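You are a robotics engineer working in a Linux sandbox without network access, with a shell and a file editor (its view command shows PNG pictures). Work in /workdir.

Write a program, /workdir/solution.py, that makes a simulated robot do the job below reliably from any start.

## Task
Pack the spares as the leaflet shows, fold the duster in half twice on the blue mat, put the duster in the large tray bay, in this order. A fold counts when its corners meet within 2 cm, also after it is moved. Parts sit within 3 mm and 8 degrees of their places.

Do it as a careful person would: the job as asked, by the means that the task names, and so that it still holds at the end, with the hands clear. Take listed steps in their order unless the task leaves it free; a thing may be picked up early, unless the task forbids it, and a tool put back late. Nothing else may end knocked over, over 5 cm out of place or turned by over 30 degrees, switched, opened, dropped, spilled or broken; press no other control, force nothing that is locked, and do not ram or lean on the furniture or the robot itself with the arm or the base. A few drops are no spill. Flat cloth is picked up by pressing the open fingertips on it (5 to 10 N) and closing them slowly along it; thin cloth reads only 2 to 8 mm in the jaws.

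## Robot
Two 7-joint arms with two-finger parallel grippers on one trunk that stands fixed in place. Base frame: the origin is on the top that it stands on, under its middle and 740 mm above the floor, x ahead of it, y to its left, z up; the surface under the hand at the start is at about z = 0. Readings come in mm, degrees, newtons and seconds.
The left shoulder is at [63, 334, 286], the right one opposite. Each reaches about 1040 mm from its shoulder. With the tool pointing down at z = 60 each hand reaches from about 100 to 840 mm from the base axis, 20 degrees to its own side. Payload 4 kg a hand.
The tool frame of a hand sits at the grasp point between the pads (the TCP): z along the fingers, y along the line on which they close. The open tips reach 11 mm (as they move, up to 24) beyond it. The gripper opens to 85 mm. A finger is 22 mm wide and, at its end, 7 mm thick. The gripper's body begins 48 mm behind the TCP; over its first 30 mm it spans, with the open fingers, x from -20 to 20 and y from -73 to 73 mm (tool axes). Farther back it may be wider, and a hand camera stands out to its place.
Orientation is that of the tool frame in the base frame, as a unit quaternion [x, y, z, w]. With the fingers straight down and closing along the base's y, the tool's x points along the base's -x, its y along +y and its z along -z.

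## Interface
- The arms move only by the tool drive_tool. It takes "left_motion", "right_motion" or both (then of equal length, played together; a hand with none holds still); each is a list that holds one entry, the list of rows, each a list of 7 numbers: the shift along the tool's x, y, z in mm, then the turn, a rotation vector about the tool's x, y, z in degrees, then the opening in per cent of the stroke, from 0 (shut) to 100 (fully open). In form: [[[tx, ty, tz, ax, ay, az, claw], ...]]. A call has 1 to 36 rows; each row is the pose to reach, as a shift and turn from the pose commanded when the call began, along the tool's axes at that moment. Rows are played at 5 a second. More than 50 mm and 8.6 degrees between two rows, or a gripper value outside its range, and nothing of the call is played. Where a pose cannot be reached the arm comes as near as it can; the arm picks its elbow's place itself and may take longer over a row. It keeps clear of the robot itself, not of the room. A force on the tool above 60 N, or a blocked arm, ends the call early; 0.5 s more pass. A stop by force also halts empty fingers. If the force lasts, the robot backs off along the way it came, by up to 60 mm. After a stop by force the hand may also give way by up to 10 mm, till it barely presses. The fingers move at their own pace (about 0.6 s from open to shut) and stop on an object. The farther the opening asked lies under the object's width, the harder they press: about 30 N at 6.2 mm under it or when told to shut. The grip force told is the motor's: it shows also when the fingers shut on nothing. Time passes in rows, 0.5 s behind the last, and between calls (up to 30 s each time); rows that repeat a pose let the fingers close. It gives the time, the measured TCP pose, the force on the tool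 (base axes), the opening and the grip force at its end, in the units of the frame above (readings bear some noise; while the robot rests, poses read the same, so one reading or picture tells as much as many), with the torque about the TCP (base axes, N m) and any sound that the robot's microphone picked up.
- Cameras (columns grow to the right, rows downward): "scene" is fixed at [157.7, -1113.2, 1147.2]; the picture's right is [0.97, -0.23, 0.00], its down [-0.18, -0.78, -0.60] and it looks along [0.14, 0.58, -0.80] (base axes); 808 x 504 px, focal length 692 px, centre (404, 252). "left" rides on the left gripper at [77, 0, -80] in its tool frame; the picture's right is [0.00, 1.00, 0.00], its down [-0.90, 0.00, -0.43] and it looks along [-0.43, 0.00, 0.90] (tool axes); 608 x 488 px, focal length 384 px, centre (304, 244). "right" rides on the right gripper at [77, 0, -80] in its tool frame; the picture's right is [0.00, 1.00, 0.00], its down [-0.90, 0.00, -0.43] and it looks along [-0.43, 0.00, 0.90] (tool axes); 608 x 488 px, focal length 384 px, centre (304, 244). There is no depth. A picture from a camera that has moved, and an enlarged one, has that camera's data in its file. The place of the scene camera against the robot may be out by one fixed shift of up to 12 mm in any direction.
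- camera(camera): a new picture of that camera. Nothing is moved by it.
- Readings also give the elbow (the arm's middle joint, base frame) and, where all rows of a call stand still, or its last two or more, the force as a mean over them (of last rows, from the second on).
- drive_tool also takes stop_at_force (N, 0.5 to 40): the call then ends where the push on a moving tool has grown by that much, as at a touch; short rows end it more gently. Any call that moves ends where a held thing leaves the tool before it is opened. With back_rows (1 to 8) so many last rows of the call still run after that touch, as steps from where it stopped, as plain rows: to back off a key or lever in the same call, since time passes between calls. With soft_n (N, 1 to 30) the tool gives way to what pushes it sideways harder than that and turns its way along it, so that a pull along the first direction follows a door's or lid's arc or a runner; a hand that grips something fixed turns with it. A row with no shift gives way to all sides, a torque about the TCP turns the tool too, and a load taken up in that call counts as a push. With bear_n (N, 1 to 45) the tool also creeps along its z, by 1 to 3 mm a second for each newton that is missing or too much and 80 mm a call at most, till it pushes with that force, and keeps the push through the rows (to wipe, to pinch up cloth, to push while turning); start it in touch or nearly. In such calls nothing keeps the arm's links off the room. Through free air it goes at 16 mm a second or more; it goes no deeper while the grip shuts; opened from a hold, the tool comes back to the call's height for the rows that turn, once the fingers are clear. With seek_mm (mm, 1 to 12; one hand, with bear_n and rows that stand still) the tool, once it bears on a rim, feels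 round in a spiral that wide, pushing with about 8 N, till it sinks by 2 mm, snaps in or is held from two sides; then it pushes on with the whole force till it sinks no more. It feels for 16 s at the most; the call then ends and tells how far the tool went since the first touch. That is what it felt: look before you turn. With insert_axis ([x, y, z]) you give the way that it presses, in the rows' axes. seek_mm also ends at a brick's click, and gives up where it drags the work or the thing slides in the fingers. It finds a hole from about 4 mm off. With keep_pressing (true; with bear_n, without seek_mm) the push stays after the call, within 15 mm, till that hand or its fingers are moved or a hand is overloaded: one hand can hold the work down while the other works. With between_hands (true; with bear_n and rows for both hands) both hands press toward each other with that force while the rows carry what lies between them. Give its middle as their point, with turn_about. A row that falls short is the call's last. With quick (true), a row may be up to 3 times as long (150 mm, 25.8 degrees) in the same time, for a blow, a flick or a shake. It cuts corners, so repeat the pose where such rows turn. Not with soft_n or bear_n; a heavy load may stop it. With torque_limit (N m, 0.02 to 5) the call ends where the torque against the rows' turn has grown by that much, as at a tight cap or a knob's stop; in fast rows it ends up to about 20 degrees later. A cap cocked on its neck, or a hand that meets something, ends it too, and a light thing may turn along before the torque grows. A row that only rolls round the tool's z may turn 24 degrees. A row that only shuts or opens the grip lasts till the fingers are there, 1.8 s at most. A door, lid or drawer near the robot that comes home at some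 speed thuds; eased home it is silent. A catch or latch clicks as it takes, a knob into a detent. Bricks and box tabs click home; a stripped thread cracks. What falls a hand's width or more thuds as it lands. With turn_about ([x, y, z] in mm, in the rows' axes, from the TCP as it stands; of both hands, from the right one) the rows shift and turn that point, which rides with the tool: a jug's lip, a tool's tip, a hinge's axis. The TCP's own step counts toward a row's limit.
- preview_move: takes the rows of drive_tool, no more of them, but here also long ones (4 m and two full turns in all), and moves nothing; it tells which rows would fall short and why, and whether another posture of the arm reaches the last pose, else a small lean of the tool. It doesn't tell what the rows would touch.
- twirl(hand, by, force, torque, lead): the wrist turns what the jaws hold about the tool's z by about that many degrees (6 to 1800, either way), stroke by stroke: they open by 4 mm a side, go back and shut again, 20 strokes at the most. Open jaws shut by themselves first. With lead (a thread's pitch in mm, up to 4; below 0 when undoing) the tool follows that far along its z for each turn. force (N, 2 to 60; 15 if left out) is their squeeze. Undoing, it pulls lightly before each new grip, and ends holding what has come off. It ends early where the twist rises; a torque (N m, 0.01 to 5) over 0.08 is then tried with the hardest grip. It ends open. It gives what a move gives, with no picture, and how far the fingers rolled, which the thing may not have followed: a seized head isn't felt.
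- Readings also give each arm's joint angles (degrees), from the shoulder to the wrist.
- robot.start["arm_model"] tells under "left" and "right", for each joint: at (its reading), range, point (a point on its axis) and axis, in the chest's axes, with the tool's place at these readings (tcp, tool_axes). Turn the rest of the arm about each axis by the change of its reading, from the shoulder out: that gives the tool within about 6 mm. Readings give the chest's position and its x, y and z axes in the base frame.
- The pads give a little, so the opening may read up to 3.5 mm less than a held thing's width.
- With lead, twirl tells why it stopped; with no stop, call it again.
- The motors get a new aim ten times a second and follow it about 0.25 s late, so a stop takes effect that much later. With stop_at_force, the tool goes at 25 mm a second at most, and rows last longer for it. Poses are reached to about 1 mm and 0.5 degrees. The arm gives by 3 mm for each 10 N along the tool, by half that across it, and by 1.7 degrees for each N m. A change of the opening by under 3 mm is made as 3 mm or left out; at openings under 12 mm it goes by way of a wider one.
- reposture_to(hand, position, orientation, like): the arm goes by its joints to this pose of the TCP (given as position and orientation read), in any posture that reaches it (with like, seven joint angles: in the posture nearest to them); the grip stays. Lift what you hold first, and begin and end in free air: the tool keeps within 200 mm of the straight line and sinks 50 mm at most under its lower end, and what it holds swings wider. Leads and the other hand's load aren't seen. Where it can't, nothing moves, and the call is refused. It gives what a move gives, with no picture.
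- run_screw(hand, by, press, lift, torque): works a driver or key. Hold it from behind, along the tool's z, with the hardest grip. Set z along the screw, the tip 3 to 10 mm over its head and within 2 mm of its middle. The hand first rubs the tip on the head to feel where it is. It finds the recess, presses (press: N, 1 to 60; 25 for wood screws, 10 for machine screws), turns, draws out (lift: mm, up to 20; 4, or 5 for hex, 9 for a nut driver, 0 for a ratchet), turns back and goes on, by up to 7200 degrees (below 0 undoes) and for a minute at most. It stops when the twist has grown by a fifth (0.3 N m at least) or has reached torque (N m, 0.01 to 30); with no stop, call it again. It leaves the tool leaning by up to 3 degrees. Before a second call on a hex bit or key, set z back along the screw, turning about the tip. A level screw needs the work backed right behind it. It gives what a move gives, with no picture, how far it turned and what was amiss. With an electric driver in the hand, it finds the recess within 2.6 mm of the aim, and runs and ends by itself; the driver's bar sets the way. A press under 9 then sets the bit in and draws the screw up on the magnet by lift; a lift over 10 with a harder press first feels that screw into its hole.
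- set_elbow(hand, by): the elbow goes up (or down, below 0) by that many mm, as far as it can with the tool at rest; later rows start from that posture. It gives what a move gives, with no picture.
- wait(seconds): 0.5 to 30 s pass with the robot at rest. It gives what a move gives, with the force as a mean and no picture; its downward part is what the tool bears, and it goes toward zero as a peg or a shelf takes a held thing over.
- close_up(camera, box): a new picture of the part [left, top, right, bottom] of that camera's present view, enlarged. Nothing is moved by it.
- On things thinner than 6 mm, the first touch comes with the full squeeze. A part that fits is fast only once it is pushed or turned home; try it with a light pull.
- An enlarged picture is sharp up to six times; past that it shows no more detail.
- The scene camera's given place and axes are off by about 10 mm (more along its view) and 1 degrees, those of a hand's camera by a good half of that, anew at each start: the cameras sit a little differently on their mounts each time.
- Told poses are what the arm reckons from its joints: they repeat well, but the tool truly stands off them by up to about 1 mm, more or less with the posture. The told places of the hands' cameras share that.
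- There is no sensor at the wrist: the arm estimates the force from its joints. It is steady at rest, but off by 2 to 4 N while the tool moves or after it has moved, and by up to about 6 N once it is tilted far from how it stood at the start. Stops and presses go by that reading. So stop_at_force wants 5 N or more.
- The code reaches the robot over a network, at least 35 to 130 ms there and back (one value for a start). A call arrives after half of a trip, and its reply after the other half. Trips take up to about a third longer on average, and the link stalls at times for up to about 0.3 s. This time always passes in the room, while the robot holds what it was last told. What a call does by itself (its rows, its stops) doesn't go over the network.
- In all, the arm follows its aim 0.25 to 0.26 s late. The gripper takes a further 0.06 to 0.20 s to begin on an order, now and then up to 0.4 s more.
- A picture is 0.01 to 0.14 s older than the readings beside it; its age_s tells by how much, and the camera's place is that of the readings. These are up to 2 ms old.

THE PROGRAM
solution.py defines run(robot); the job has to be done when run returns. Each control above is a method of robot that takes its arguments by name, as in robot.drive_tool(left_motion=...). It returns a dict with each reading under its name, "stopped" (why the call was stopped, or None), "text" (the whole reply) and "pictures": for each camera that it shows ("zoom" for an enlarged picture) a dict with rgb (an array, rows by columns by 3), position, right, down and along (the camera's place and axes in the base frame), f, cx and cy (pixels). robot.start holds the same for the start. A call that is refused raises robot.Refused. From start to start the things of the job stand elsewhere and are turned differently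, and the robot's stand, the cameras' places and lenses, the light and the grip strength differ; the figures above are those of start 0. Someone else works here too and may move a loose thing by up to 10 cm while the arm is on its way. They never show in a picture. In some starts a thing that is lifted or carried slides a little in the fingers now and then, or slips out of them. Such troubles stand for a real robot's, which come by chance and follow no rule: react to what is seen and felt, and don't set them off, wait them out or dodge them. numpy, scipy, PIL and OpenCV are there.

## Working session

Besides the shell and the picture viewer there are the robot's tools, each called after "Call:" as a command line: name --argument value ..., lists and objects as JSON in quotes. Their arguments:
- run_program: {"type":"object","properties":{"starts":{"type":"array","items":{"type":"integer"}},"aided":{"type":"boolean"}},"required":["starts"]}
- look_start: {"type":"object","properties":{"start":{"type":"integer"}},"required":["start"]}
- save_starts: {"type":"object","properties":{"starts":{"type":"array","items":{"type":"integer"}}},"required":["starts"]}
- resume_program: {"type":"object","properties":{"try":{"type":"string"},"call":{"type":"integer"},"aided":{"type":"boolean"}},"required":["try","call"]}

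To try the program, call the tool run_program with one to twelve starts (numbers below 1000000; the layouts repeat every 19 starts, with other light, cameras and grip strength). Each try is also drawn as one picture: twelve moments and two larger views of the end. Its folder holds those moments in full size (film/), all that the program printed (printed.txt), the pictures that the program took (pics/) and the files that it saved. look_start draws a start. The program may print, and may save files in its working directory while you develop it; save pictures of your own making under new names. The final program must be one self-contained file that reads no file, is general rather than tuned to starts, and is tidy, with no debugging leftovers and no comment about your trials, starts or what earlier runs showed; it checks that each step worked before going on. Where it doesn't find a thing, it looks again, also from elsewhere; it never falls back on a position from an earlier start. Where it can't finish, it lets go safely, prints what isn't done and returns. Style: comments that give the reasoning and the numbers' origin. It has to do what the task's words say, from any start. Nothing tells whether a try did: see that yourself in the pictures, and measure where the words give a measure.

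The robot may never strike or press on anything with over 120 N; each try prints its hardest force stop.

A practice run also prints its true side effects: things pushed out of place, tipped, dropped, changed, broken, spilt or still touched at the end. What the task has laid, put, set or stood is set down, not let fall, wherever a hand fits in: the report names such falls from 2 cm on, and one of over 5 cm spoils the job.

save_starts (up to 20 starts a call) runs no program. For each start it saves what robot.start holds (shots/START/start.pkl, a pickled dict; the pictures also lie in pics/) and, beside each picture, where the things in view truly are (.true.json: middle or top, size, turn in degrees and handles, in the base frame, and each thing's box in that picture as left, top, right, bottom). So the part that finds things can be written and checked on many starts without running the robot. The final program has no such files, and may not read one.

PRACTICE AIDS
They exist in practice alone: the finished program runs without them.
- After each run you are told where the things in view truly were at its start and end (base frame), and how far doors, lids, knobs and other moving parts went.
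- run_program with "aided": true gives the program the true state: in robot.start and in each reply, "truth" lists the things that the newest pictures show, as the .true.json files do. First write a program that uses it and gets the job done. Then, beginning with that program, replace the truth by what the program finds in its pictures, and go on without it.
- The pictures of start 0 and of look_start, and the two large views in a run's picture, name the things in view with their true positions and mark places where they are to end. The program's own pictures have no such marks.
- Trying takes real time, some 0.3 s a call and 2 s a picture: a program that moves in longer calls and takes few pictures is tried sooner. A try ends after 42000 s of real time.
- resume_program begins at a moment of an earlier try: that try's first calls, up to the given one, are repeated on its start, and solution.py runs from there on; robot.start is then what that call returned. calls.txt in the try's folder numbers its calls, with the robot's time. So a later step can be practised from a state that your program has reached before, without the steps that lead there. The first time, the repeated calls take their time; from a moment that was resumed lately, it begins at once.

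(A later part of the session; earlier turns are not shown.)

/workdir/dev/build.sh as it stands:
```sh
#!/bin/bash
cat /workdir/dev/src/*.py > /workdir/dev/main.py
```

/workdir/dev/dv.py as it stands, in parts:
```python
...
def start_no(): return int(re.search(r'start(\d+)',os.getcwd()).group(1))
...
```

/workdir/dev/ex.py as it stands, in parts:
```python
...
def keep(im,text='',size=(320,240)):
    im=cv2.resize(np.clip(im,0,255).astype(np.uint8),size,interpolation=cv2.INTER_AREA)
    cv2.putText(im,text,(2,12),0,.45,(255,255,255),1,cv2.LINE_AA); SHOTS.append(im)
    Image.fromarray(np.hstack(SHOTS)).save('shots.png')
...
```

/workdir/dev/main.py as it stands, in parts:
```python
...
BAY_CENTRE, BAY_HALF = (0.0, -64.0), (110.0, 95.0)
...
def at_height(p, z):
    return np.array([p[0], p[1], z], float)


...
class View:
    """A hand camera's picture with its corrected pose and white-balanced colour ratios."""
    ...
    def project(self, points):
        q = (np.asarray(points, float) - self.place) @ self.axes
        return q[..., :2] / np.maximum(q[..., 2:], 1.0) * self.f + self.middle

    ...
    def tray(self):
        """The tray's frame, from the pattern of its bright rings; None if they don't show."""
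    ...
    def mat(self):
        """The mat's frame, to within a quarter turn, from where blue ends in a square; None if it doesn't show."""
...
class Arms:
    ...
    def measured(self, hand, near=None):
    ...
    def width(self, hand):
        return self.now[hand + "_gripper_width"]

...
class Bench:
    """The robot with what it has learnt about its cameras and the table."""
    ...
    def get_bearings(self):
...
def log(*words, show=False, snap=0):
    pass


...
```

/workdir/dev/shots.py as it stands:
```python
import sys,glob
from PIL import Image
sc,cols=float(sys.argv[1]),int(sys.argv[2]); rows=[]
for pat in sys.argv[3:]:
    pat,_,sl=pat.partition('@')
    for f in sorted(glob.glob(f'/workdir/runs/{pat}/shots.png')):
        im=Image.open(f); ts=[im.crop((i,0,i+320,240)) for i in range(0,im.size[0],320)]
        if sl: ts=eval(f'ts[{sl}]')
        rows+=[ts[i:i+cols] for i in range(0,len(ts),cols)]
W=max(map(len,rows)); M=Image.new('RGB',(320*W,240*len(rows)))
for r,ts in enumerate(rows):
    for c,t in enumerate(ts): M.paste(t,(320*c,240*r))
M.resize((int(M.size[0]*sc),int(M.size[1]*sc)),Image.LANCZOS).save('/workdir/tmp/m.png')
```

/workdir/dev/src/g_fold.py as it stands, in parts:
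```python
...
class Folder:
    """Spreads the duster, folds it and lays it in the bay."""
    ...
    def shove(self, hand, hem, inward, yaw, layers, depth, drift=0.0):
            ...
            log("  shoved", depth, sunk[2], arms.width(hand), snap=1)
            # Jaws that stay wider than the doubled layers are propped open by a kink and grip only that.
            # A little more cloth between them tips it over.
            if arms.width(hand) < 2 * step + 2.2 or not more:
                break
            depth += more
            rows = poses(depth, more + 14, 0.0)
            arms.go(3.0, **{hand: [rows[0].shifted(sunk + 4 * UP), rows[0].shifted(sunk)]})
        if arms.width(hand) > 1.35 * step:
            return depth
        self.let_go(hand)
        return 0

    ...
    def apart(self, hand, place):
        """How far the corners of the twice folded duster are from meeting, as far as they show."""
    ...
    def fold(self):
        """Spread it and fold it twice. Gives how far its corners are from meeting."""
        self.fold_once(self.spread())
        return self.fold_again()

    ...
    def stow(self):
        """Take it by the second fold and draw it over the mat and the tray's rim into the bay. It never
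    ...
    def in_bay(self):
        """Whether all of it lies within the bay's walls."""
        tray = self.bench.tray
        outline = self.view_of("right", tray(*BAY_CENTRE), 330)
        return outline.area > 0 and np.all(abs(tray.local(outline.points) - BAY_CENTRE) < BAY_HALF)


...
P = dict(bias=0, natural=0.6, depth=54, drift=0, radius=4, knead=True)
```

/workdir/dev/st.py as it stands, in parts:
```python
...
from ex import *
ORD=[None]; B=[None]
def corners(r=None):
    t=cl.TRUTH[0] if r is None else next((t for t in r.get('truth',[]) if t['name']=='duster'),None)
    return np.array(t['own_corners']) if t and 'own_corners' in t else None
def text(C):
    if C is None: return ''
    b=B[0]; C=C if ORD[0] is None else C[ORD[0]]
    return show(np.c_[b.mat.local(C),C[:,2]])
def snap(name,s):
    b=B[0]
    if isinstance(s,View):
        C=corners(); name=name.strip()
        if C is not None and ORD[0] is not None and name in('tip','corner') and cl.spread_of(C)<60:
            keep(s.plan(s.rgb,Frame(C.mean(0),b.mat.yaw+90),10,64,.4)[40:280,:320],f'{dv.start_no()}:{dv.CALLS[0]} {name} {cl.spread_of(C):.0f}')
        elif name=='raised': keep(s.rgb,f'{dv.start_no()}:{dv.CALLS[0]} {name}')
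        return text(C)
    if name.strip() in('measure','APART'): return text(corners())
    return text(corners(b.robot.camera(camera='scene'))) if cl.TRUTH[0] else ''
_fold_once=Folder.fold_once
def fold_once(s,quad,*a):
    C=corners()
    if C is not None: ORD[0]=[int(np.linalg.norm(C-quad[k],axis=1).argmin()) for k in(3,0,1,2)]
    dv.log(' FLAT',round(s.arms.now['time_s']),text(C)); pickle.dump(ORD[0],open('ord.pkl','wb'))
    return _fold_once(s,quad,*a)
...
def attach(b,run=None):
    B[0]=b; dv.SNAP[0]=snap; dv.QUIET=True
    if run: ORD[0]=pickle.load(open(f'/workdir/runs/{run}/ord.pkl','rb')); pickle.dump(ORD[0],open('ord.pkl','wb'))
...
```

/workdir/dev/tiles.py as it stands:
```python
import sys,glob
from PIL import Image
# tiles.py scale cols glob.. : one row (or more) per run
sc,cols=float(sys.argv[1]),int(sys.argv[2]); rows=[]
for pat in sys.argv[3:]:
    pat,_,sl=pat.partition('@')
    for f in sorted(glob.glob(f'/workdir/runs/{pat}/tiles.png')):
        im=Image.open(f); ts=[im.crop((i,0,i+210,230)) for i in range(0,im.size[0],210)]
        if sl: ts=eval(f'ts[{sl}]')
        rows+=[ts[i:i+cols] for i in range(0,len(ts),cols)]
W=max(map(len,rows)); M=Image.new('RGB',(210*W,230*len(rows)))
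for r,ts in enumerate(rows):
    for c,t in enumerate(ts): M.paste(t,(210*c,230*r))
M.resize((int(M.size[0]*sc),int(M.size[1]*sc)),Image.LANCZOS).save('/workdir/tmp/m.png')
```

View /workdir/tmp/m.png

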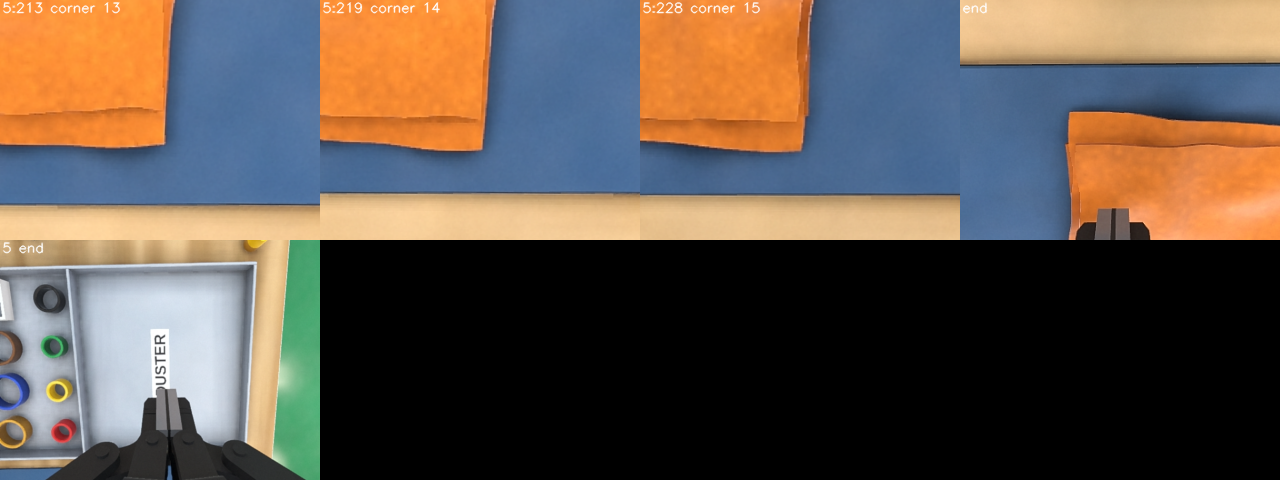

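```bash
cd /workdir && ls -d runs/152*; cat runs/152*/log.txt | cut -c1-200; python3 dev/shots.py 1 4 '152_start5'; cp tmp/m.png tmp/m2.png; python3 dev/tiles.py 1.5 4 '157_start5'
```

```text
runs/152_start5
[192]  truth -101,157,9 -83,159,17 -106,155,9 -98,160,8 |24 0.26
[192]  measure [147.1 139.5 128.7 140.8] [4.4 4.9 1.5 5.4] 4.07 True
[197]   clamped 0.66 7.2
[199]   state shut -83,156,18 -104,155,10 -101,158,10 -106,155,9 |24
[201]   state raised -54,159,17 -77,161,9 -75,165,8 -82,163,9 |30
[203]   state gate 132,37,17 110,51,9 114,54,8 106,55,10 |33
[205]   state on rim 194,-15,33 177,-11,9 179,-7,8 169,-10,10 |34
[207]   state in 305,-22,19 282,-20,11 284,-16,9 274,-18,10 |33
[212]   state end 301,-22,17 282,-20,10 284,-16,9 275,-19,10 |27
```

View /workdir/tmp/m2.png

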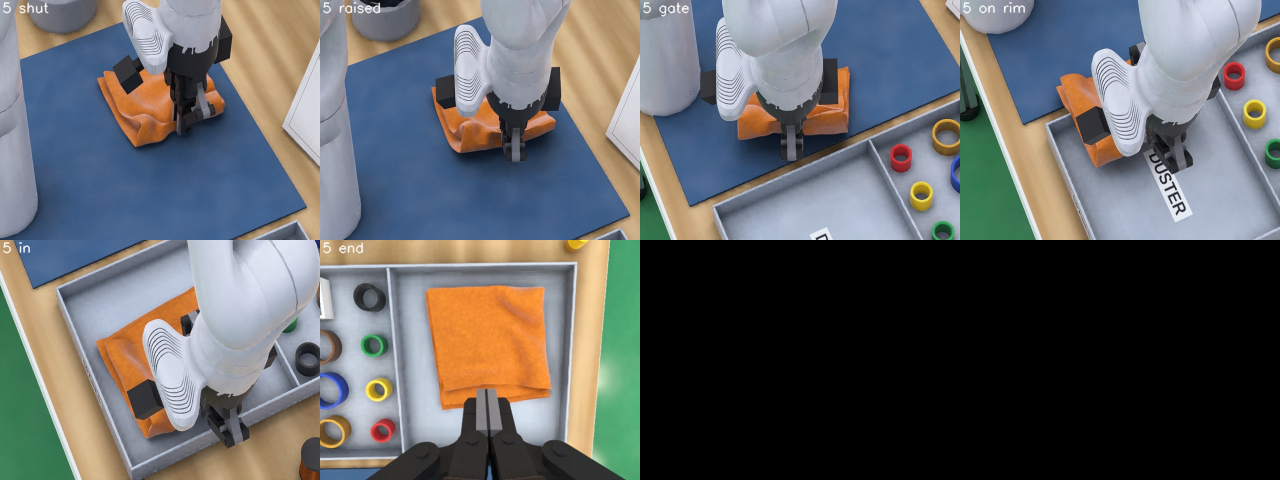

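View /workdir/tmp/m.png

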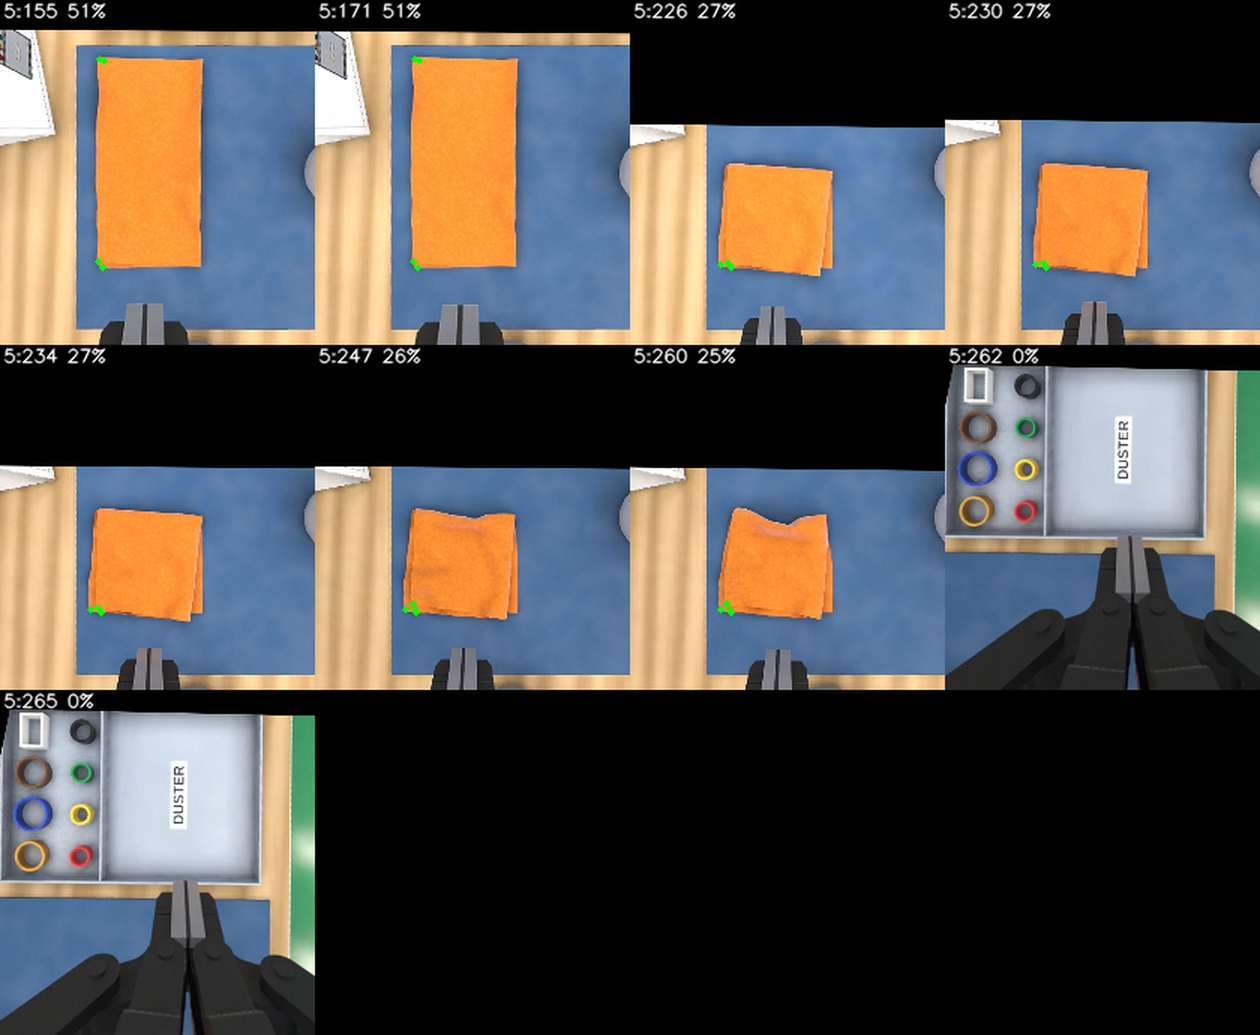

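```bash
cd /workdir && for s in 2 9 14 1; do echo == $s; grep -E "flat\?|pair|drag|tail|REDO|FLAT|singly|shift" runs/156_start$s/log.txt | sed -E 's/  */ /g; s/\[ /[/g; s/\.[0-9]+( |\])/\1/g' | awk '{ if ($2=="flat?") printf "[%s %s] ", $1,$3; else if ($2=="pair") printf "P(%s %s %s %s) ", $8,$9,$10,$11; else if ($2=="REDO"||$2=="FLAT") printf "\n  %s %s: ", $2,$3; else printf "%s ", $2}' ; echo; done; python3 - <<'E'
import re
for s in (2,9,14,1):
    print(s, end=': ')
    for l in open(f'/workdir/runs/156_start{s}/log.txt'):
        if 'flat?' in l: print(l.split()[2],end=' ')
        elif ' pair' in l: print('P',end=' ')
        elif ' drag' in l: print('D',end=' ')
        elif ' tail' in l: print('t',end=' ')
        elif 'singly' in l: print('singly',end=' ')
        elif 'REDO' in l or 'FLAT' in l: print('\n   ',*l.split()[1:3],end=': ')
    print()
E
```

```text
== 2
[[219] 0] [[219] 0] drag tail [[245] 0] [[245] 0] P([-123 99] [125 135]) [[269] 0] [[269] 0] P([-51 197] [16 17]) [[287] 0] [[287] 0] drag tail [[324] 0] [[324] 0] P([-9 7] [153 170]) [[352] 0] [[352] 0] P([-71 197] [130 178]) [[369] 1] [[395] 1] 
  FLAT 704: shift 
  REDO 876: [[475] 0] [[475] 0] drag [[483] 0] [[483] 0] drag tail [[498] 0] [[498] 0] drag tail [[523] 0] [[523] 0] P([-63 96] [134. 136.]) [[545] 0] [[571] 0] 
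  FLAT 1114: 
  REDO 1152: 
== 9
[[219] 0] [[219] 0] drag tail [[235] 0] [[235] 0] drag tail [[261] 0] [[261] 0] P([-8 48] [162 171]) [[287] 0] [[287] 0] P([-96 190] [-83 -27]) [[305] 0] [[313] 0] [[313] 0] P([-67 196] [135 195]) [[330] 0] [[330] 0] P([159 186] [155 -10]) [[347] 0] [[347] 0] P([-91 186] [-98. -13]) [[365] 0] [[365] 0] P([-101 183] [96 187]) [[382] 0] [[382] 0] P([-76 -40] [154 -51.) [[400] 1] [[427] 1] 
  FLAT 816: shift 
  REDO 994: [[510] 0] [[510] 0] drag tail [[537] 0] [[537] 0] drag tail [[559] 0] [[559] 0] drag tail [[585] 0] [[585] 0] drag [[607] 0] [[607] 0] drag tail [[632] 0] [[632] 0] P([50 -17] [153 196]) [[662] 0] [[662] 0] P([-105 161] [106 184]) singly tail [[684] 0] [[684] 0] P([-11 165] [106 9.) [[714] 0] [[714] 0] drag tail [[748] 0] [[748] 0] drag tail [[764] 0] [[764] 0] drag tail [[790] 0] [[790] 0] P([-118 209] [118. 215]) [[816] 0] [[816] 0] P([-56 203] [145 194]) [[835] 0] [[835] 0] P([-119 179] [-27 8]) 
== 14
[[350] 0] [[350] 0] drag tail [[377] 0] [[377] 0] P([-1 63] [132 207]) [[400] 0] [[400] 0] P([-82 201] [-71 -30]) [[418] 0] [[418] 0] P([134 193] [144 -2]) [[435] 0] [[435] 0] P([-82 -52] [164 -50]) [[452] 0] [[460] 0] [[460] 0] P([-96 189] [-99 -10]) [[478] 0] [[478] 0] P([-48 195] [153 188]) [[495] 1] [[522] 1] 
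  FLAT 901: shift 
  REDO 1101: [[613] 0] [[613] 0] drag tail [[629] 0] [[629] 0] drag tail [[655] 0] [[655] 0] P([-12 21] [128 166]) [[684] 0] [[684] 0] P([-94 176] [-105 -40]) singly tail [[720] 0] [[720] 0] P([-152 152] [-10 13]) [[752] 0] [[752] 0] P([-33 197. ] [168.) [[769] 0] [[769] 0] P([-86 -45] [138 -53]) [[789] 0] [[789] 0] P([-25 185] [173. 151]) [[806] 0] [[826] 0] [[826] 0] P([152 189. ] [146) [[843] 0] [[843] 0] P([-93 -48] [153 -48]) [[860] 1] [[882] 1] 
  FLAT 1788: 
  REDO 1830: 
== 1
[[222] 0] [[222] 0] drag tail [[247] 0] [[247] 0] P([-154 105] [108 164.) [[277] 0] [[277] 0] P([28 29] [135 204]) [[305] 0] [[305] 0] P([-78 196. ] [-67) [[323] 0] [[323] 0] P([-91 176] [138 185]) [[340] 0] [[367] 1] 
  FLAT 650: 
  REDO 692: [[385] 0] [[385] 0] P([-116 87] [75 144]) [[402] 0] [[402] 0] P([-101 185. ] [-103) [[420] 0] [[420] 0] P([-81 187] [121 183]) [[436] 0] [[436] 0] P([-76 -43] [140 -45]) [[452] 0] [[478] 0] P([-86 187] [144 190]) [[494] 0] [[494] 0] P([-74 -49] [138 -63]) [[511] 0] [[511] 0] P([-97 181] [104 190]) [[528] 0] [[528] 0] P([-87 -37] [150 -39]) [[545] 0] [[570] 0] P([-115 184] [86 201]) [[587] 1] [[609] 1] 
  FLAT 1255: shift 
  REDO 1431: 
2: 0.23 0.23 D t 0.5 0.5 P 0.47 0.47 P 0.46 0.46 D t 0.49 0.49 P 0.99 0.99 P 1 1.01 
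    FLAT 704: 
    REDO 876: 0.28 0.28 D 0.28 0.28 D t 0.21 0.21 D t 0.37 0.37 P 0.99 0.99 
    FLAT 1114: 
    REDO 1152: 
9: 0.22 0.22 D t 0.25 0.25 D t 0.47 0.47 P 0.91 0.91 P 0.96 0.97 0.97 P 0.92 0.92 P 0.82 0.82 P 0.94 0.94 P 0.97 0.97 P 1 1.02 
    FLAT 816: 
    REDO 994: 0.28 0.28 D t 0.35 0.35 D t 0.19 0.19 D t 0.37 0.37 D 0.36 0.36 D t 0.48 0.48 P 0.93 0.93 P singly t 0.39 0.39 P 0.43 0.43 D t 0.32 0.32 D t 0.2 0.2 D t 0.34 0.34 P 0.61 0.61 P 0.58 0.58 P 
14: 0.22 0.22 D t 0.44 0.44 P 0.72 0.72 P 0.91 0.91 P 0.95 0.95 P 0.99 0.98 0.98 P 0.97 0.97 P 1 1.02 
    FLAT 901: 
    REDO 1101: 0.27 0.27 D t 0.29 0.29 D t 0.44 0.44 P 0.68 0.68 P singly t 0.38 0.38 P 0.93 0.93 P 0.94 0.94 P 0.91 0.91 P 0.97 0.98 0.98 P 0.97 0.97 P 1 1.01 
    FLAT 1788: 
    REDO 1830: 
1: 0.22 0.22 D t 0.35 0.35 P 0.38 0.38 P 0.87 0.87 P 0.94 0.94 P 0.99 1.01 
    FLAT 650: 
    REDO 692: 0.52 0.52 P 0.97 0.97 P 0.94 0.94 P 0.88 0.88 P 0.94 0.96 P 0.96 0.96 P 0.92 0.92 P 0.94 0.94 P 0.96 0.98 P 1 1.01 
    FLAT 1255: 
    REDO 1431: 
```

```bash
cd /workdir && python3 - <<'E'
p='dev/src/g_fold.py'; s=open(p).read()
s=s.replace("if arms.width(hand) > 1.35 * step:","if arms.width(hand) > 2.3:")
open(p,'w').write(s)
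p='dev/st.py'; s=open(p).read()
s=s.replace("""    if name.strip() in('measure','APART'): return text(corners())
""","""    if name.strip() in('measure','APART'): return text(corners())
    if name.strip() in SIDES:
        if not SV0: SV0.append(View(b.robot.camera(camera='scene')['pictures']['scene']))
        h='left' if name.strip()=='turned' else 'right'
        x,y=SV0[0].project(at_height(b.arms.measured(h).place-40*b.mat.u,20)); r=b.robot.close_up(camera='scene',box=[int(x-80),int(y-60),int(x+80),int(y+60)])
        keep(r['pictures']['zoom']['rgb'],f'{dv.start_no()}:{dv.CALLS[0]} '+name); return text(corners(r))
""")
s=s.replace("ORD=[None]; B=[None]","ORD=[None]; B=[None]; SV0=[]; SIDES=['turned','gate']")
s+='''

def once(robot,**p):
    """cloth only; fold 1 is repeated once if need be, and whatever comes of fold 2 is stowed"""
    main.P.update(p); main.ROUNDS=10; b=Bench(robot); attach(b); b.get_bearings(); F=Folder(b); turned=[]
    _m=F.match_corners
    def m(*a): turned.append(1); return _m(*a)
    F.match_corners=m
    try:
        for k in range(2):
            d=F.fold()
            if turned: break
            dv.log(' REDO',round(b.arms.now['time_s']))
        else: return
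        ok=F.stow(); dv.log(' STOWED',ok,ok and F.in_bay())
        if ok: F.apart('right',b.tray(*BAY_CENTRE))
    except Trouble as t: print(t)
'''
open(p,'w').write(s)
E
bash dev/build.sh
cat > solution.py <<'E'
import sys; sys.path.insert(0,'/workdir/dev')
from st import once
def run(robot):
    once(robot)
E
```

```text
(no output)
```

Call:
run_program --starts '[0,1,2,3,4,6,7,8,10,11,12,13]' --aided true

```text
start 0: the program ran to its end; ended at 519 s after 238 calls; force stops 0; side effects: none; picture: runs/158_start0/film.png
truly, at the start (base frame, mm): spares tray middle [389.0, -438.0, 12.0], turned -45.0 degrees; red wire nozzle middle [608.0, -462.0, 23.0], turned -26.0 degrees; yellow wire nozzle middle [434.0, -600.0, 23.0], turned -18.0 degrees; green wire nozzle middle [576.0, -572.0, 23.0], turned -57.0 degrees; spare sensor middle [660.0, -409.0, 23.0], turned -68.0 degrees; oil dropper middle [600.0, -630.0, 37.0], turned -82.0 degrees; grease pot middle [521.0, -691.0, 16.0], turned -14.0 degrees; test wire spool middle [541.0, -516.0, 17.0], turned -57.0 degrees; fuse pack middle [497.0, -552.0, 16.0], turned -34.0 degrees; duster middle [184.0, -192.0, 23.0], its own corners [[86.0, -217.0, 16.0], [173.0, -241.0, 5.0], [193.0, -240.0, 18.0], [220.0, -118.0, 4.0]], 24% lying open; blue mat top [159.0, -202.0, 3.0], turned -45.0 degrees; large tray bay top [344.0, -483.0, 4.0], turned -45.0 degrees; leaflet middle [567.0, -94.0, 133.0], turned -63.0 degrees
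truly, at the end (base frame, mm): spares tray middle [389.0, -438.0, 12.0], turned -45.0 degrees; red wire nozzle middle [608.0, -462.0, 23.0], turned -26.0 degrees; yellow wire nozzle middle [434.0, -600.0, 23.0], turned -18.0 degrees; green wire nozzle middle [576.0, -572.0, 23.0], turned -57.0 degrees; spare sensor middle [660.0, -409.0, 23.0], turned -68.0 degrees; oil dropper middle [600.0, -630.0, 37.0], turned -82.0 degrees; grease pot middle [521.0, -691.0, 16.0], turned -14.0 degrees; test wire spool middle [541.0, -516.0, 17.0], turned -57.0 degrees; fuse pack middle [497.0, -552.0, 16.0], turned -34.0 degrees; duster middle [355.0, -505.0, 9.0], its own corners [[342.0, -412.0, 20.0], [361.0, -422.0, 13.0], [337.0, -412.0, 10.0], [345.0, -410.0, 9.0]], 26% lying open; blue mat top [159.0, -202.0, 3.0], turned -45.0 degrees; large tray bay top [344.0, -483.0, 4.0], turned -45.0 degrees; leaflet middle [567.0, -94.0, 133.0], turned -63.0 degrees

start 1: the program ran to its end; ended at 844 s after 345 calls; force stops 0; side effects: none; picture: runs/158_start1/film.png
truly, at the start (base frame, mm): spares tray middle [354.0, -403.0, 12.0], turned -45.0 degrees; red wire nozzle middle [577.0, -396.0, 23.0], turned -83.0 degrees; yellow wire nozzle middle [415.0, -602.0, 23.0], turned -61.0 degrees; green wire nozzle middle [588.0, -547.0, 23.0], turned -43.0 degrees; spare sensor middle [564.0, -450.0, 23.0], turned -37.0 degrees; oil dropper middle [628.0, -462.0, 37.0], turned -27.0 degrees; grease pot middle [480.0, -595.0, 16.0], turned -67.0 degrees; test wire spool middle [499.0, -496.0, 17.0], turned -12.0 degrees; fuse pack middle [359.0, -629.0, 16.0], turned -25.0 degrees; duster middle [148.0, -157.0, 23.0], its own corners [[51.0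, -182.0, 16.0], [137.0, -205.0, 5.0], [158.0, -205.0, 18.0], [185.0, -83.0, 4.0]], 24% lying open; blue mat top [124.0, -166.0, 3.0], turned -45.0 degrees; large tray bay top [309.0, -448.0, 4.0], turned -45.0 degrees; leaflet middle [586.0, -112.0, 133.0], turned -34.0 degrees
truly, at the end (base frame, mm): spares tray middle [354.0, -403.0, 12.0], turned -45.0 degrees; red wire nozzle middle [577.0, -396.0, 23.0], turned -83.0 degrees; yellow wire nozzle middle [415.0, -602.0, 23.0], turned -61.0 degrees; green wire nozzle middle [588.0, -547.0, 23.0], turned -43.0 degrees; spare sensor middle [564.0, -450.0, 23.0], turned -37.0 degrees; oil dropper middle [628.0, -462.0, 37.0], turned -27.0 degrees; grease pot middle [480.0, -595.0, 16.0], turned -67.0 degrees; test wire spool middle [499.0, -496.0, 17.0], turned -12.0 degrees; fuse pack middle [359.0, -629.0, 16.0], turned -25.0 degrees; duster middle [212.0, -121.0, 5.0], its own corners [[180.0, 58.0, 14.0], [24.0, -141.0, 16.0], [233.0, -306.0, 14.0], [384.0, -114.0, 7.0]], 93% lying open; blue mat top [124.0, -166.0, 3.0], turned -45.0 degrees; large tray bay top [309.0, -448.0, 4.0], turned -45.0 degrees; leaflet middle [544.0, -54.0, 133.0], turned -26.0 degrees
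the duster could not be spread flat

start 2: the program ran to its end; ended at 536 s after 251 calls; force stops 0; side effects: none; picture: runs/158_start2/film.png
truly, at the start (base frame, mm): spares tray middle [389.0, -438.0, 12.0], turned -45.0 degrees; red wire nozzle middle [576.0, -645.0, 23.0], turned -29.0 degrees; yellow wire nozzle middle [417.0, -675.0, 23.0], turned -8.0 degrees; green wire nozzle middle [534.0, -682.0, 23.0], turned -29.0 degrees; spare sensor middle [573.0, -487.0, 23.0], turned -34.0 degrees; oil dropper middle [662.0, -529.0, 37.0], turned -29.0 degrees; grease pot middle [477.0, -666.0, 16.0], turned -54.0 degrees; test wire spool middle [530.0, -533.0, 17.0], turned -51.0 degrees; fuse pack middle [505.0, -614.0, 16.0], turned -10.0 degrees; duster middle [184.0, -192.0, 23.0], its own corners [[86.0, -217.0, 16.0], [173.0, -241.0, 5.0], [193.0, -240.0, 18.0], [220.0, -118.0, 4.0]], 24% lying open; large tray bay top [344.0, -483.0, 4.0], turned -45.0 degrees; leaflet middle [563.0, -163.0, 133.0], turned -52.0 degrees
truly, at the end (base frame, mm): spares tray middle [389.0, -438.0, 12.0], turned -45.0 degrees; red wire nozzle middle [576.0, -645.0, 23.0], turned -29.0 degrees; yellow wire nozzle middle [417.0, -675.0, 23.0], turned -8.0 degrees; green wire nozzle middle [534.0, -682.0, 23.0], turned -29.0 degrees; spare sensor middle [573.0, -487.0, 23.0], turned -34.0 degrees; oil dropper middle [662.0, -529.0, 37.0], turned -29.0 degrees; grease pot middle [477.0, -666.0, 16.0], turned -54.0 degrees; test wire spool middle [530.0, -533.0, 17.0], turned -51.0 degrees; fuse pack middle [505.0, -614.0, 16.0], turned -10.0 degrees; duster middle [364.0, -501.0, 9.0], its own corners [[378.0, -414.0, 11.0], [360.0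, -404.0, 14.0], [361.0, -406.0, 5.0], [386.0, -420.0, 20.0]], 27% lying open; blue mat top [159.0, -202.0, 3.0], turned -45.0 degrees; large tray bay top [344.0, -483.0, 4.0], turned -45.0 degrees; leaflet middle [574.0, -159.0, 133.0], turned -54.0 degrees

start 3: the program ran to its end; ended at 1113 s after 468 calls; force stops 0; side effects: none; picture: runs/158_start3/film.png
truly, at the start (base frame, mm): spares tray middle [389.0, -438.0, 12.0], turned -45.0 degrees; red wire nozzle middle [581.0, -627.0, 23.0], turned -62.0 degrees; yellow wire nozzle middle [387.0, -651.0, 23.0], turned -61.0 degrees; green wire nozzle middle [572.0, -583.0, 23.0], turned -32.0 degrees; spare sensor middle [640.0, -463.0, 23.0], turned -20.0 degrees; oil dropper middle [648.0, -558.0, 37.0], turned -32.0 degrees; grease pot middle [454.0, -704.0, 16.0], turned -15.0 degrees; test wire spool middle [543.0, -535.0, 17.0], turned -78.0 degrees; fuse pack middle [472.0, -638.0, 16.0], turned -56.0 degrees; duster middle [184.0, -192.0, 23.0], its own corners [[86.0, -217.0, 16.0], [173.0, -241.0, 5.0], [193.0, -240.0, 18.0], [220.0, -118.0, 4.0]], 24% lying open; blue mat top [159.0, -201.0, 3.0], turned -45.0 degrees; large tray bay top [344.0, -483.0, 4.0], turned -45.0 degrees; leaflet middle [614.0, -139.0, 133.0], turned -54.0 degrees
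truly, at the end (base frame, mm): spares tray middle [389.0, -438.0, 12.0], turned -45.0 degrees; red wire nozzle middle [581.0, -627.0, 23.0], turned -62.0 degrees; yellow wire nozzle middle [387.0, -651.0, 23.0], turned -61.0 degrees; green wire nozzle middle [572.0, -583.0, 23.0], turned -32.0 degrees; spare sensor middle [640.0, -463.0, 23.0], turned -20.0 degrees; oil dropper middle [648.0, -558.0, 37.0], turned -32.0 degrees; grease pot middle [454.0, -704.0, 16.0], turned -15.0 degrees; test wire spool middle [543.0, -535.0, 17.0], turned -78.0 degrees; fuse pack middle [472.0, -638.0, 16.0], turned -56.0 degrees; duster middle [233.0, -173.0, 6.0], its own corners [[224.0, 18.0, 2.0], [416.0, -178.0, 6.0], [221.0, -362.0, 4.0], [71.0, -196.0, 6.0]], 91% lying open; blue mat top [159.0, -201.0, 3.0], turned -45.0 degrees; large tray bay top [344.0, -483.0, 4.0], turned -45.0 degrees; leaflet middle [614.0, -139.0, 133.0], turned -54.0 degrees
the duster could not be spread flat

start 4: the program ran to its end; ended at 642 s after 286 calls; force stops 0; side effects: none; picture: runs/158_start4/film.png
truly, at the start (base frame, mm): spares tray middle [354.0, -403.0, 12.0], turned -45.0 degrees; red wire nozzle middle [575.0, -557.0, 23.0], turned -39.0 degrees; yellow wire nozzle middle [421.0, -592.0, 23.0], turned -28.0 degrees; green wire nozzle middle [384.0, -618.0, 23.0], turned -31.0 degrees; spare sensor middle [600.0, -439.0, 23.0], turned -41.0 degrees; oil dropper middle [596.0, -509.0, 37.0], turned -61.0 degrees; grease pot middle [436.0, -653.0, 16.0], turned -18.0 degrees; test wire spool middle [504.0, -490.0, 17.0], turned -46.0 degrees; fuse pack middle [447.0, -523.0, 16.0], turned -40.0 degrees; duster middle [148.0, -157.0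, 23.0], its own corners [[51.0, -182.0, 16.0], [137.0, -205.0, 5.0], [158.0, -205.0, 18.0], [185.0, -83.0, 4.0]], 24% lying open; blue mat top [124.0, -166.0, 3.0], turned -45.0 degrees; large tray bay top [309.0, -448.0, 4.0], turned -45.0 degrees; leaflet middle [580.0, -166.0, 133.0], turned -54.0 degrees
truly, at the end (base frame, mm): spares tray middle [354.0, -403.0, 12.0], turned -45.0 degrees; red wire nozzle middle [575.0, -557.0, 23.0], turned -39.0 degrees; yellow wire nozzle middle [421.0, -592.0, 23.0], turned -28.0 degrees; green wire nozzle middle [384.0, -618.0, 23.0], turned -31.0 degrees; spare sensor middle [600.0, -439.0, 23.0], turned -41.0 degrees; oil dropper middle [596.0, -509.0, 37.0], turned -61.0 degrees; grease pot middle [436.0, -653.0, 16.0], turned -18.0 degrees; test wire spool middle [504.0, -490.0, 17.0], turned -46.0 degrees; fuse pack middle [447.0, -523.0, 16.0], turned -40.0 degrees; duster middle [185.0, -128.0, 6.0], its own corners [[173.0, -321.0, 5.0], [346.0, -140.0, 24.0], [199.0, 53.0, 24.0], [-2.0, -117.0, 19.0]], 96% lying open; blue mat top [124.0, -166.0, 3.0], turned -45.0 degrees; large tray bay top [309.0, -448.0, 4.0], turned -45.0 degrees; leaflet middle [580.0, -166.0, 133.0], turned -54.0 degrees
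the duster could not be spread flat

start 6: the program ran to its end; ended at 513 s after 241 calls; force stops 0; side effects: none; picture: runs/158_start6/film.png
truly, at the start (base frame, mm): spares tray middle [389.0, -438.0, 12.0], turned -45.0 degrees; red wire nozzle middle [615.0, -474.0, 23.0], turned -31.0 degrees; yellow wire nozzle middle [413.0, -666.0, 23.0], turned -77.0 degrees; green wire nozzle middle [561.0, -465.0, 23.0], turned -75.0 degrees; spare sensor middle [615.0, -416.0, 23.0], turned -34.0 degrees; oil dropper middle [577.0, -654.0, 37.0], turned -20.0 degrees; grease pot middle [475.0, -701.0, 16.0], turned -46.0 degrees; test wire spool middle [552.0, -525.0, 17.0], turned -35.0 degrees; fuse pack middle [452.0, -638.0, 16.0], turned -69.0 degrees; duster middle [184.0, -192.0, 23.0], its own corners [[86.0, -217.0, 16.0], [173.0, -241.0, 5.0], [193.0, -240.0, 18.0], [220.0, -118.0, 4.0]], 24% lying open; blue mat top [159.0, -201.0, 3.0], turned -45.0 degrees; large tray bay top [344.0, -483.0, 4.0], turned -45.0 degrees; leaflet middle [606.0, -135.0, 133.0], turned -55.0 degrees
truly, at the end (base frame, mm): spares tray middle [390.0, -440.0, 12.0], turned -45.0 degrees; red wire nozzle middle [615.0, -474.0, 23.0], turned -31.0 degrees; yellow wire nozzle middle [413.0, -666.0, 23.0], turned -77.0 degrees; green wire nozzle middle [561.0, -465.0, 23.0], turned -75.0 degrees; spare sensor middle [615.0, -416.0, 23.0], turned -34.0 degrees; oil dropper middle [577.0, -654.0, 37.0], turned -20.0 degrees; grease pot middle [475.0, -701.0, 16.0], turned -46.0 degrees; test wire spool middle [552.0, -525.0, 17.0], turned -35.0 degrees; fuse pack middle [452.0, -638.0, 16.0], turned -69.0 degrees; duster middle [372.0,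 -509.0, 9.0], its own corners [[362.0, -412.0, 11.0], [374.0, -423.0, 14.0], [364.0, -413.0, 8.0], [378.0, -420.0, 8.0]], 25% lying open; blue mat top [159.0, -201.0, 3.0], turned -45.0 degrees; large tray bay top [346.0, -485.0, 4.0], turned -45.0 degrees; leaflet middle [606.0, -135.0, 133.0], turned -55.0 degrees

start 7: the program ran to its end; ended at 744 s after 332 calls; force stops 0; side effects: none; picture: runs/158_start7/film.png
truly, at the start (base frame, mm): spares tray middle [354.0, -403.0, 12.0], turned -45.0 degrees; red wire nozzle middle [575.0, -561.0, 23.0], turned -18.0 degrees; yellow wire nozzle middle [359.0, -650.0, 23.0], turned -48.0 degrees; green wire nozzle middle [539.0, -516.0, 23.0], turned -22.0 degrees; spare sensor middle [571.0, -323.0, 23.0], turned -23.0 degrees; oil dropper middle [484.0, -583.0, 37.0], turned -52.0 degrees; grease pot middle [453.0, -638.0, 16.0], turned -64.0 degrees; test wire spool middle [504.0, -468.0, 17.0], turned -46.0 degrees; fuse pack middle [433.0, -551.0, 16.0], turned -58.0 degrees; duster middle [148.0, -157.0, 23.0], its own corners [[51.0, -182.0, 16.0], [137.0, -205.0, 5.0], [158.0, -205.0, 18.0], [185.0, -83.0, 4.0]], 24% lying open; blue mat top [124.0, -166.0, 3.0], turned -45.0 degrees; large tray bay top [309.0, -448.0, 4.0], turned -45.0 degrees; leaflet middle [614.0, -134.0, 133.0], turned -49.0 degrees
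truly, at the end (base frame, mm): spares tray middle [355.0, -405.0, 12.0], turned -45.0 degrees; red wire nozzle middle [575.0, -561.0, 23.0], turned -18.0 degrees; yellow wire nozzle middle [359.0, -650.0, 23.0], turned -48.0 degrees; green wire nozzle middle [539.0, -516.0, 23.0], turned -22.0 degrees; spare sensor middle [571.0, -323.0, 23.0], turned -23.0 degrees; oil dropper middle [484.0, -583.0, 37.0], turned -52.0 degrees; grease pot middle [453.0, -638.0, 16.0], turned -64.0 degrees; test wire spool middle [504.0, -468.0, 17.0], turned -46.0 degrees; fuse pack middle [433.0, -551.0, 16.0], turned -58.0 degrees; duster middle [328.0, -469.0, 10.0], its own corners [[333.0, -394.0, 17.0], [314.0, -385.0, 12.0], [319.0, -371.0, 11.0], [307.0, -372.0, 10.0]], 27% lying open; blue mat top [124.0, -166.0, 3.0], turned -45.0 degrees; large tray bay top [311.0, -450.0, 4.0], turned -45.0 degrees; leaflet middle [614.0, -134.0, 133.0], turned -49.0 degrees

start 8: the program ran to its end; ended at 545 s after 241 calls; force stops 0; side effects: none; picture: runs/158_start8/film.png
truly, at the start (base frame, mm): spares tray middle [389.0, -438.0, 12.0], turned -45.0 degrees; red wire nozzle middle [523.0, -565.0, 23.0], turned -50.0 degrees; yellow wire nozzle middle [429.0, -642.0, 23.0], turned -41.0 degrees; green wire nozzle middle [533.0, -613.0, 23.0], turned -33.0 degrees; spare sensor middle [596.0, -472.0, 23.0], turned -55.0 degrees; oil dropper middle [643.0, -579.0, 37.0], turned -14.0 degrees; grease pot middle [456.0, -700.0, 16.0], turned -74.0 degrees; test wire spool middle [551.0, -527.0, 17.0], turned -66.0 degrees; fuse pack middle [458.0, -602.0, 16.0], turned -45.0 degrees; duster middle [184.0, -192.0, 23.0], its own corners [[86.0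, -217.0, 16.0], [173.0, -241.0, 5.0], [193.0, -240.0, 18.0], [220.0, -118.0, 4.0]], 24% lying open; blue mat top [159.0, -201.0, 3.0], turned -45.0 degrees; large tray bay top [344.0, -483.0, 4.0], turned -45.0 degrees; leaflet middle [577.0, -136.0, 133.0], turned -48.0 degrees
truly, at the end (base frame, mm): spares tray middle [389.0, -439.0, 12.0], turned -45.0 degrees; red wire nozzle middle [523.0, -565.0, 23.0], turned -50.0 degrees; yellow wire nozzle middle [429.0, -642.0, 23.0], turned -41.0 degrees; green wire nozzle middle [533.0, -613.0, 23.0], turned -33.0 degrees; spare sensor middle [596.0, -472.0, 23.0], turned -55.0 degrees; oil dropper middle [643.0, -579.0, 37.0], turned -14.0 degrees; grease pot middle [456.0, -700.0, 16.0], turned -74.0 degrees; test wire spool middle [551.0, -527.0, 17.0], turned -66.0 degrees; fuse pack middle [458.0, -602.0, 16.0], turned -45.0 degrees; duster middle [372.0, -498.0, 10.0], its own corners [[416.0, -427.0, 9.0], [388.0, -412.0, 13.0], [395.0, -406.0, 15.0], [365.0, -401.0, 12.0]], 28% lying open; blue mat top [159.0, -201.0, 3.0], turned -45.0 degrees; large tray bay top [345.0, -483.0, 4.0], turned -45.0 degrees; leaflet middle [577.0, -136.0, 133.0], turned -48.0 degrees

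start 10: the program ran to its end; ended at 654 s after 263 calls; force stops 0; side effects: none; picture: runs/158_start10/film.png
truly, at the start (base frame, mm): spares tray middle [354.0, -403.0, 12.0], turned -45.0 degrees; red wire nozzle middle [553.0, -585.0, 23.0], turned -61.0 degrees; yellow wire nozzle middle [408.0, -583.0, 23.0], turned -62.0 degrees; green wire nozzle middle [376.0, -639.0, 23.0], turned -57.0 degrees; spare sensor middle [549.0, -464.0, 23.0], turned -45.0 degrees; oil dropper middle [599.0, -555.0, 37.0], turned -60.0 degrees; grease pot middle [427.0, -663.0, 16.0], turned -32.0 degrees; test wire spool middle [489.0, -510.0, 17.0], turned -55.0 degrees; fuse pack middle [451.0, -550.0, 16.0], turned -40.0 degrees; duster middle [148.0, -157.0, 23.0], its own corners [[51.0, -182.0, 16.0], [137.0, -205.0, 5.0], [158.0, -205.0, 18.0], [185.0, -83.0, 4.0]], 24% lying open; blue mat top [124.0, -166.0, 3.0], turned -45.0 degrees; large tray bay top [309.0, -448.0, 4.0], turned -45.0 degrees; leaflet middle [590.0, -187.0, 133.0], turned -44.0 degrees
truly, at the end (base frame, mm): spares tray middle [354.0, -403.0, 12.0], turned -45.0 degrees; red wire nozzle middle [553.0, -585.0, 23.0], turned -61.0 degrees; yellow wire nozzle middle [408.0, -583.0, 23.0], turned -62.0 degrees; green wire nozzle middle [376.0, -639.0, 23.0], turned -57.0 degrees; spare sensor middle [549.0, -464.0, 23.0], turned -45.0 degrees; oil dropper middle [599.0, -555.0, 37.0], turned -60.0 degrees; grease pot middle [427.0, -663.0, 16.0], turned -32.0 degrees; test wire spool middle [489.0, -510.0, 17.0], turned -55.0 degrees; fuse pack middle [451.0, -550.0, 16.0], turned -40.0 degrees; duster middle [232.0, -82.0, 12.0], its own corners [[137.0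, -80.0, 4.0], [365.0, -135.0, 18.0], [182.0, -218.0, 4.0], [165.0, -7.0, 17.0]], 48% lying open; blue mat top [124.0, -166.0, 3.0], turned -45.0 degrees; large tray bay top [309.0, -448.0, 4.0], turned -45.0 degrees; leaflet middle [599.0, -183.0, 133.0], turned -47.0 degrees
the duster could not be spread flat

start 11: the program ran to its end; ended at 760 s after 336 calls; force stops 0; side effects: none; picture: runs/158_start11/film.png
truly, at the start (base frame, mm): spares tray middle [354.0, -403.0, 12.0], turned -45.0 degrees; red wire nozzle middle [521.0, -623.0, 23.0], turned -38.0 degrees; yellow wire nozzle middle [402.0, -568.0, 23.0], turned -74.0 degrees; green wire nozzle middle [565.0, -534.0, 23.0], turned -72.0 degrees; spare sensor middle [593.0, -405.0, 23.0], turned -43.0 degrees; oil dropper middle [672.0, -420.0, 37.0], turned -43.0 degrees; grease pot middle [377.0, -630.0, 16.0], turned -66.0 degrees; test wire spool middle [503.0, -507.0, 17.0], turned -62.0 degrees; fuse pack middle [476.0, -572.0, 16.0], turned -38.0 degrees; duster middle [148.0, -157.0, 23.0], its own corners [[51.0, -182.0, 16.0], [137.0, -205.0, 5.0], [158.0, -205.0, 18.0], [185.0, -83.0, 4.0]], 24% lying open; blue mat top [124.0, -166.0, 3.0], turned -45.0 degrees; large tray bay top [309.0, -448.0, 4.0], turned -45.0 degrees; leaflet middle [603.0, -113.0, 133.0], turned -47.0 degrees
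truly, at the end (base frame, mm): spares tray middle [355.0, -404.0, 12.0], turned -45.0 degrees; red wire nozzle middle [521.0, -623.0, 23.0], turned -38.0 degrees; yellow wire nozzle middle [402.0, -568.0, 23.0], turned -74.0 degrees; green wire nozzle middle [565.0, -534.0, 23.0], turned -72.0 degrees; spare sensor middle [593.0, -405.0, 23.0], turned -43.0 degrees; oil dropper middle [672.0, -420.0, 37.0], turned -43.0 degrees; grease pot middle [377.0, -630.0, 16.0], turned -66.0 degrees; test wire spool middle [503.0, -507.0, 17.0], turned -62.0 degrees; fuse pack middle [476.0, -572.0, 16.0], turned -38.0 degrees; duster middle [327.0, -458.0, 9.0], its own corners [[325.0, -361.0, 11.0], [327.0, -362.0, 19.0], [351.0, -379.0, 17.0], [328.0, -367.0, 9.0]], 27% lying open; blue mat top [124.0, -166.0, 3.0], turned -45.0 degrees; large tray bay top [310.0, -449.0, 4.0], turned -45.0 degrees; leaflet middle [603.0, -113.0, 133.0], turned -47.0 degrees

start 12: the program ran to its end; ended at 774 s after 330 calls; force stops 0; side effects: none; picture: runs/158_start12/film.png
truly, at the start (base frame, mm): spares tray middle [354.0, -403.0, 12.0], turned -45.0 degrees; red wire nozzle middle [525.0, -610.0, 23.0], turned -6.0 degrees; yellow wire nozzle middle [372.0, -655.0, 23.0], turned -81.0 degrees; green wire nozzle middle [570.0, -536.0, 23.0], turned -37.0 degrees; spare sensor middle [568.0, -404.0, 23.0], turned -69.0 degrees; oil dropper middle [628.0, -465.0, 37.0], turned -70.0 degrees; grease pot middle [453.0, -646.0, 16.0], turned -52.0 degrees; test wire spool middle [482.0, -499.0, 17.0], turned -47.0 degrees; fuse pack middle [417.0, -584.0, 16.0], turned -64.0 degrees; duster middle [148.0, -157.0, 23.0], its own corners [[51.0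, -182.0, 16.0], [137.0, -205.0, 5.0], [158.0, -205.0, 18.0], [185.0, -83.0, 4.0]], 24% lying open; blue mat top [124.0, -166.0, 3.0], turned -45.0 degrees; large tray bay top [309.0, -448.0, 4.0], turned -45.0 degrees; leaflet middle [591.0, -110.0, 133.0], turned -61.0 degrees
truly, at the end (base frame, mm): spares tray middle [354.0, -403.0, 12.0], turned -45.0 degrees; red wire nozzle middle [525.0, -610.0, 23.0], turned -6.0 degrees; yellow wire nozzle middle [372.0, -655.0, 23.0], turned -81.0 degrees; green wire nozzle middle [570.0, -536.0, 23.0], turned -37.0 degrees; spare sensor middle [568.0, -404.0, 23.0], turned -69.0 degrees; oil dropper middle [628.0, -465.0, 37.0], turned -70.0 degrees; grease pot middle [453.0, -646.0, 16.0], turned -52.0 degrees; test wire spool middle [482.0, -499.0, 17.0], turned -47.0 degrees; fuse pack middle [417.0, -584.0, 16.0], turned -64.0 degrees; duster middle [192.0, -138.0, 5.0], its own corners [[196.0, -331.0, 4.0], [9.0, -139.0, 16.0], [190.0, 47.0, 15.0], [371.0, -133.0, 1.0]], 96% lying open; blue mat top [124.0, -166.0, 3.0], turned -45.0 degrees; large tray bay top [309.0, -448.0, 4.0], turned -45.0 degrees; leaflet middle [591.0, -110.0, 133.0], turned -61.0 degrees
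the duster could not be spread flat

start 13: the program ran to its end; ended at 720 s after 310 calls; force stops 0; side effects: none; picture: runs/158_start13/film.png
truly, at the start (base frame, mm): spares tray middle [354.0, -403.0, 12.0], turned -45.0 degrees; red wire nozzle middle [559.0, -437.0, 23.0], turned -19.0 degrees; yellow wire nozzle middle [373.0, -596.0, 23.0], turned -33.0 degrees; green wire nozzle middle [507.0, -633.0, 23.0], turned -28.0 degrees; spare sensor middle [578.0, -351.0, 23.0], turned -45.0 degrees; oil dropper middle [514.0, -552.0, 37.0], turned -20.0 degrees; grease pot middle [398.0, -645.0, 16.0], turned -48.0 degrees; test wire spool middle [493.0, -475.0, 17.0], turned -36.0 degrees; fuse pack middle [449.0, -601.0, 16.0], turned -58.0 degrees; duster middle [148.0, -157.0, 23.0], its own corners [[51.0, -182.0, 16.0], [137.0, -205.0, 5.0], [158.0, -205.0, 18.0], [185.0, -83.0, 4.0]], 24% lying open; blue mat top [124.0, -166.0, 3.0], turned -45.0 degrees; large tray bay top [309.0, -448.0, 4.0], turned -45.0 degrees; leaflet middle [603.0, -146.0, 133.0], turned -39.0 degrees
truly, at the end (base frame, mm): spares tray middle [355.0, -405.0, 12.0], turned -45.0 degrees; red wire nozzle middle [559.0, -437.0, 23.0], turned -19.0 degrees; yellow wire nozzle middle [373.0, -596.0, 23.0], turned -33.0 degrees; green wire nozzle middle [507.0, -633.0, 23.0], turned -28.0 degrees; spare sensor middle [578.0, -351.0, 23.0], turned -45.0 degrees; oil dropper middle [514.0, -552.0, 37.0], turned -20.0 degrees; grease pot middle [398.0, -645.0, 16.0], turned -48.0 degrees; test wire spool middle [493.0, -475.0, 17.0], turned -36.0 degrees; fuse pack middle [449.0, -601.0, 16.0], turned -58.0 degrees; duster middle [326.0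, -461.0, 9.0], its own corners [[326.0, -359.0, 11.0], [340.0, -393.0, 22.0], [336.0, -379.0, 8.0], [313.0, -368.0, 7.0]], 28% lying open; blue mat top [124.0, -166.0, 3.0], turned -45.0 degrees; large tray bay top [311.0, -449.0, 4.0], turned -45.0 degrees; leaflet middle [603.0, -146.0, 133.0], turned -39.0 degrees
```

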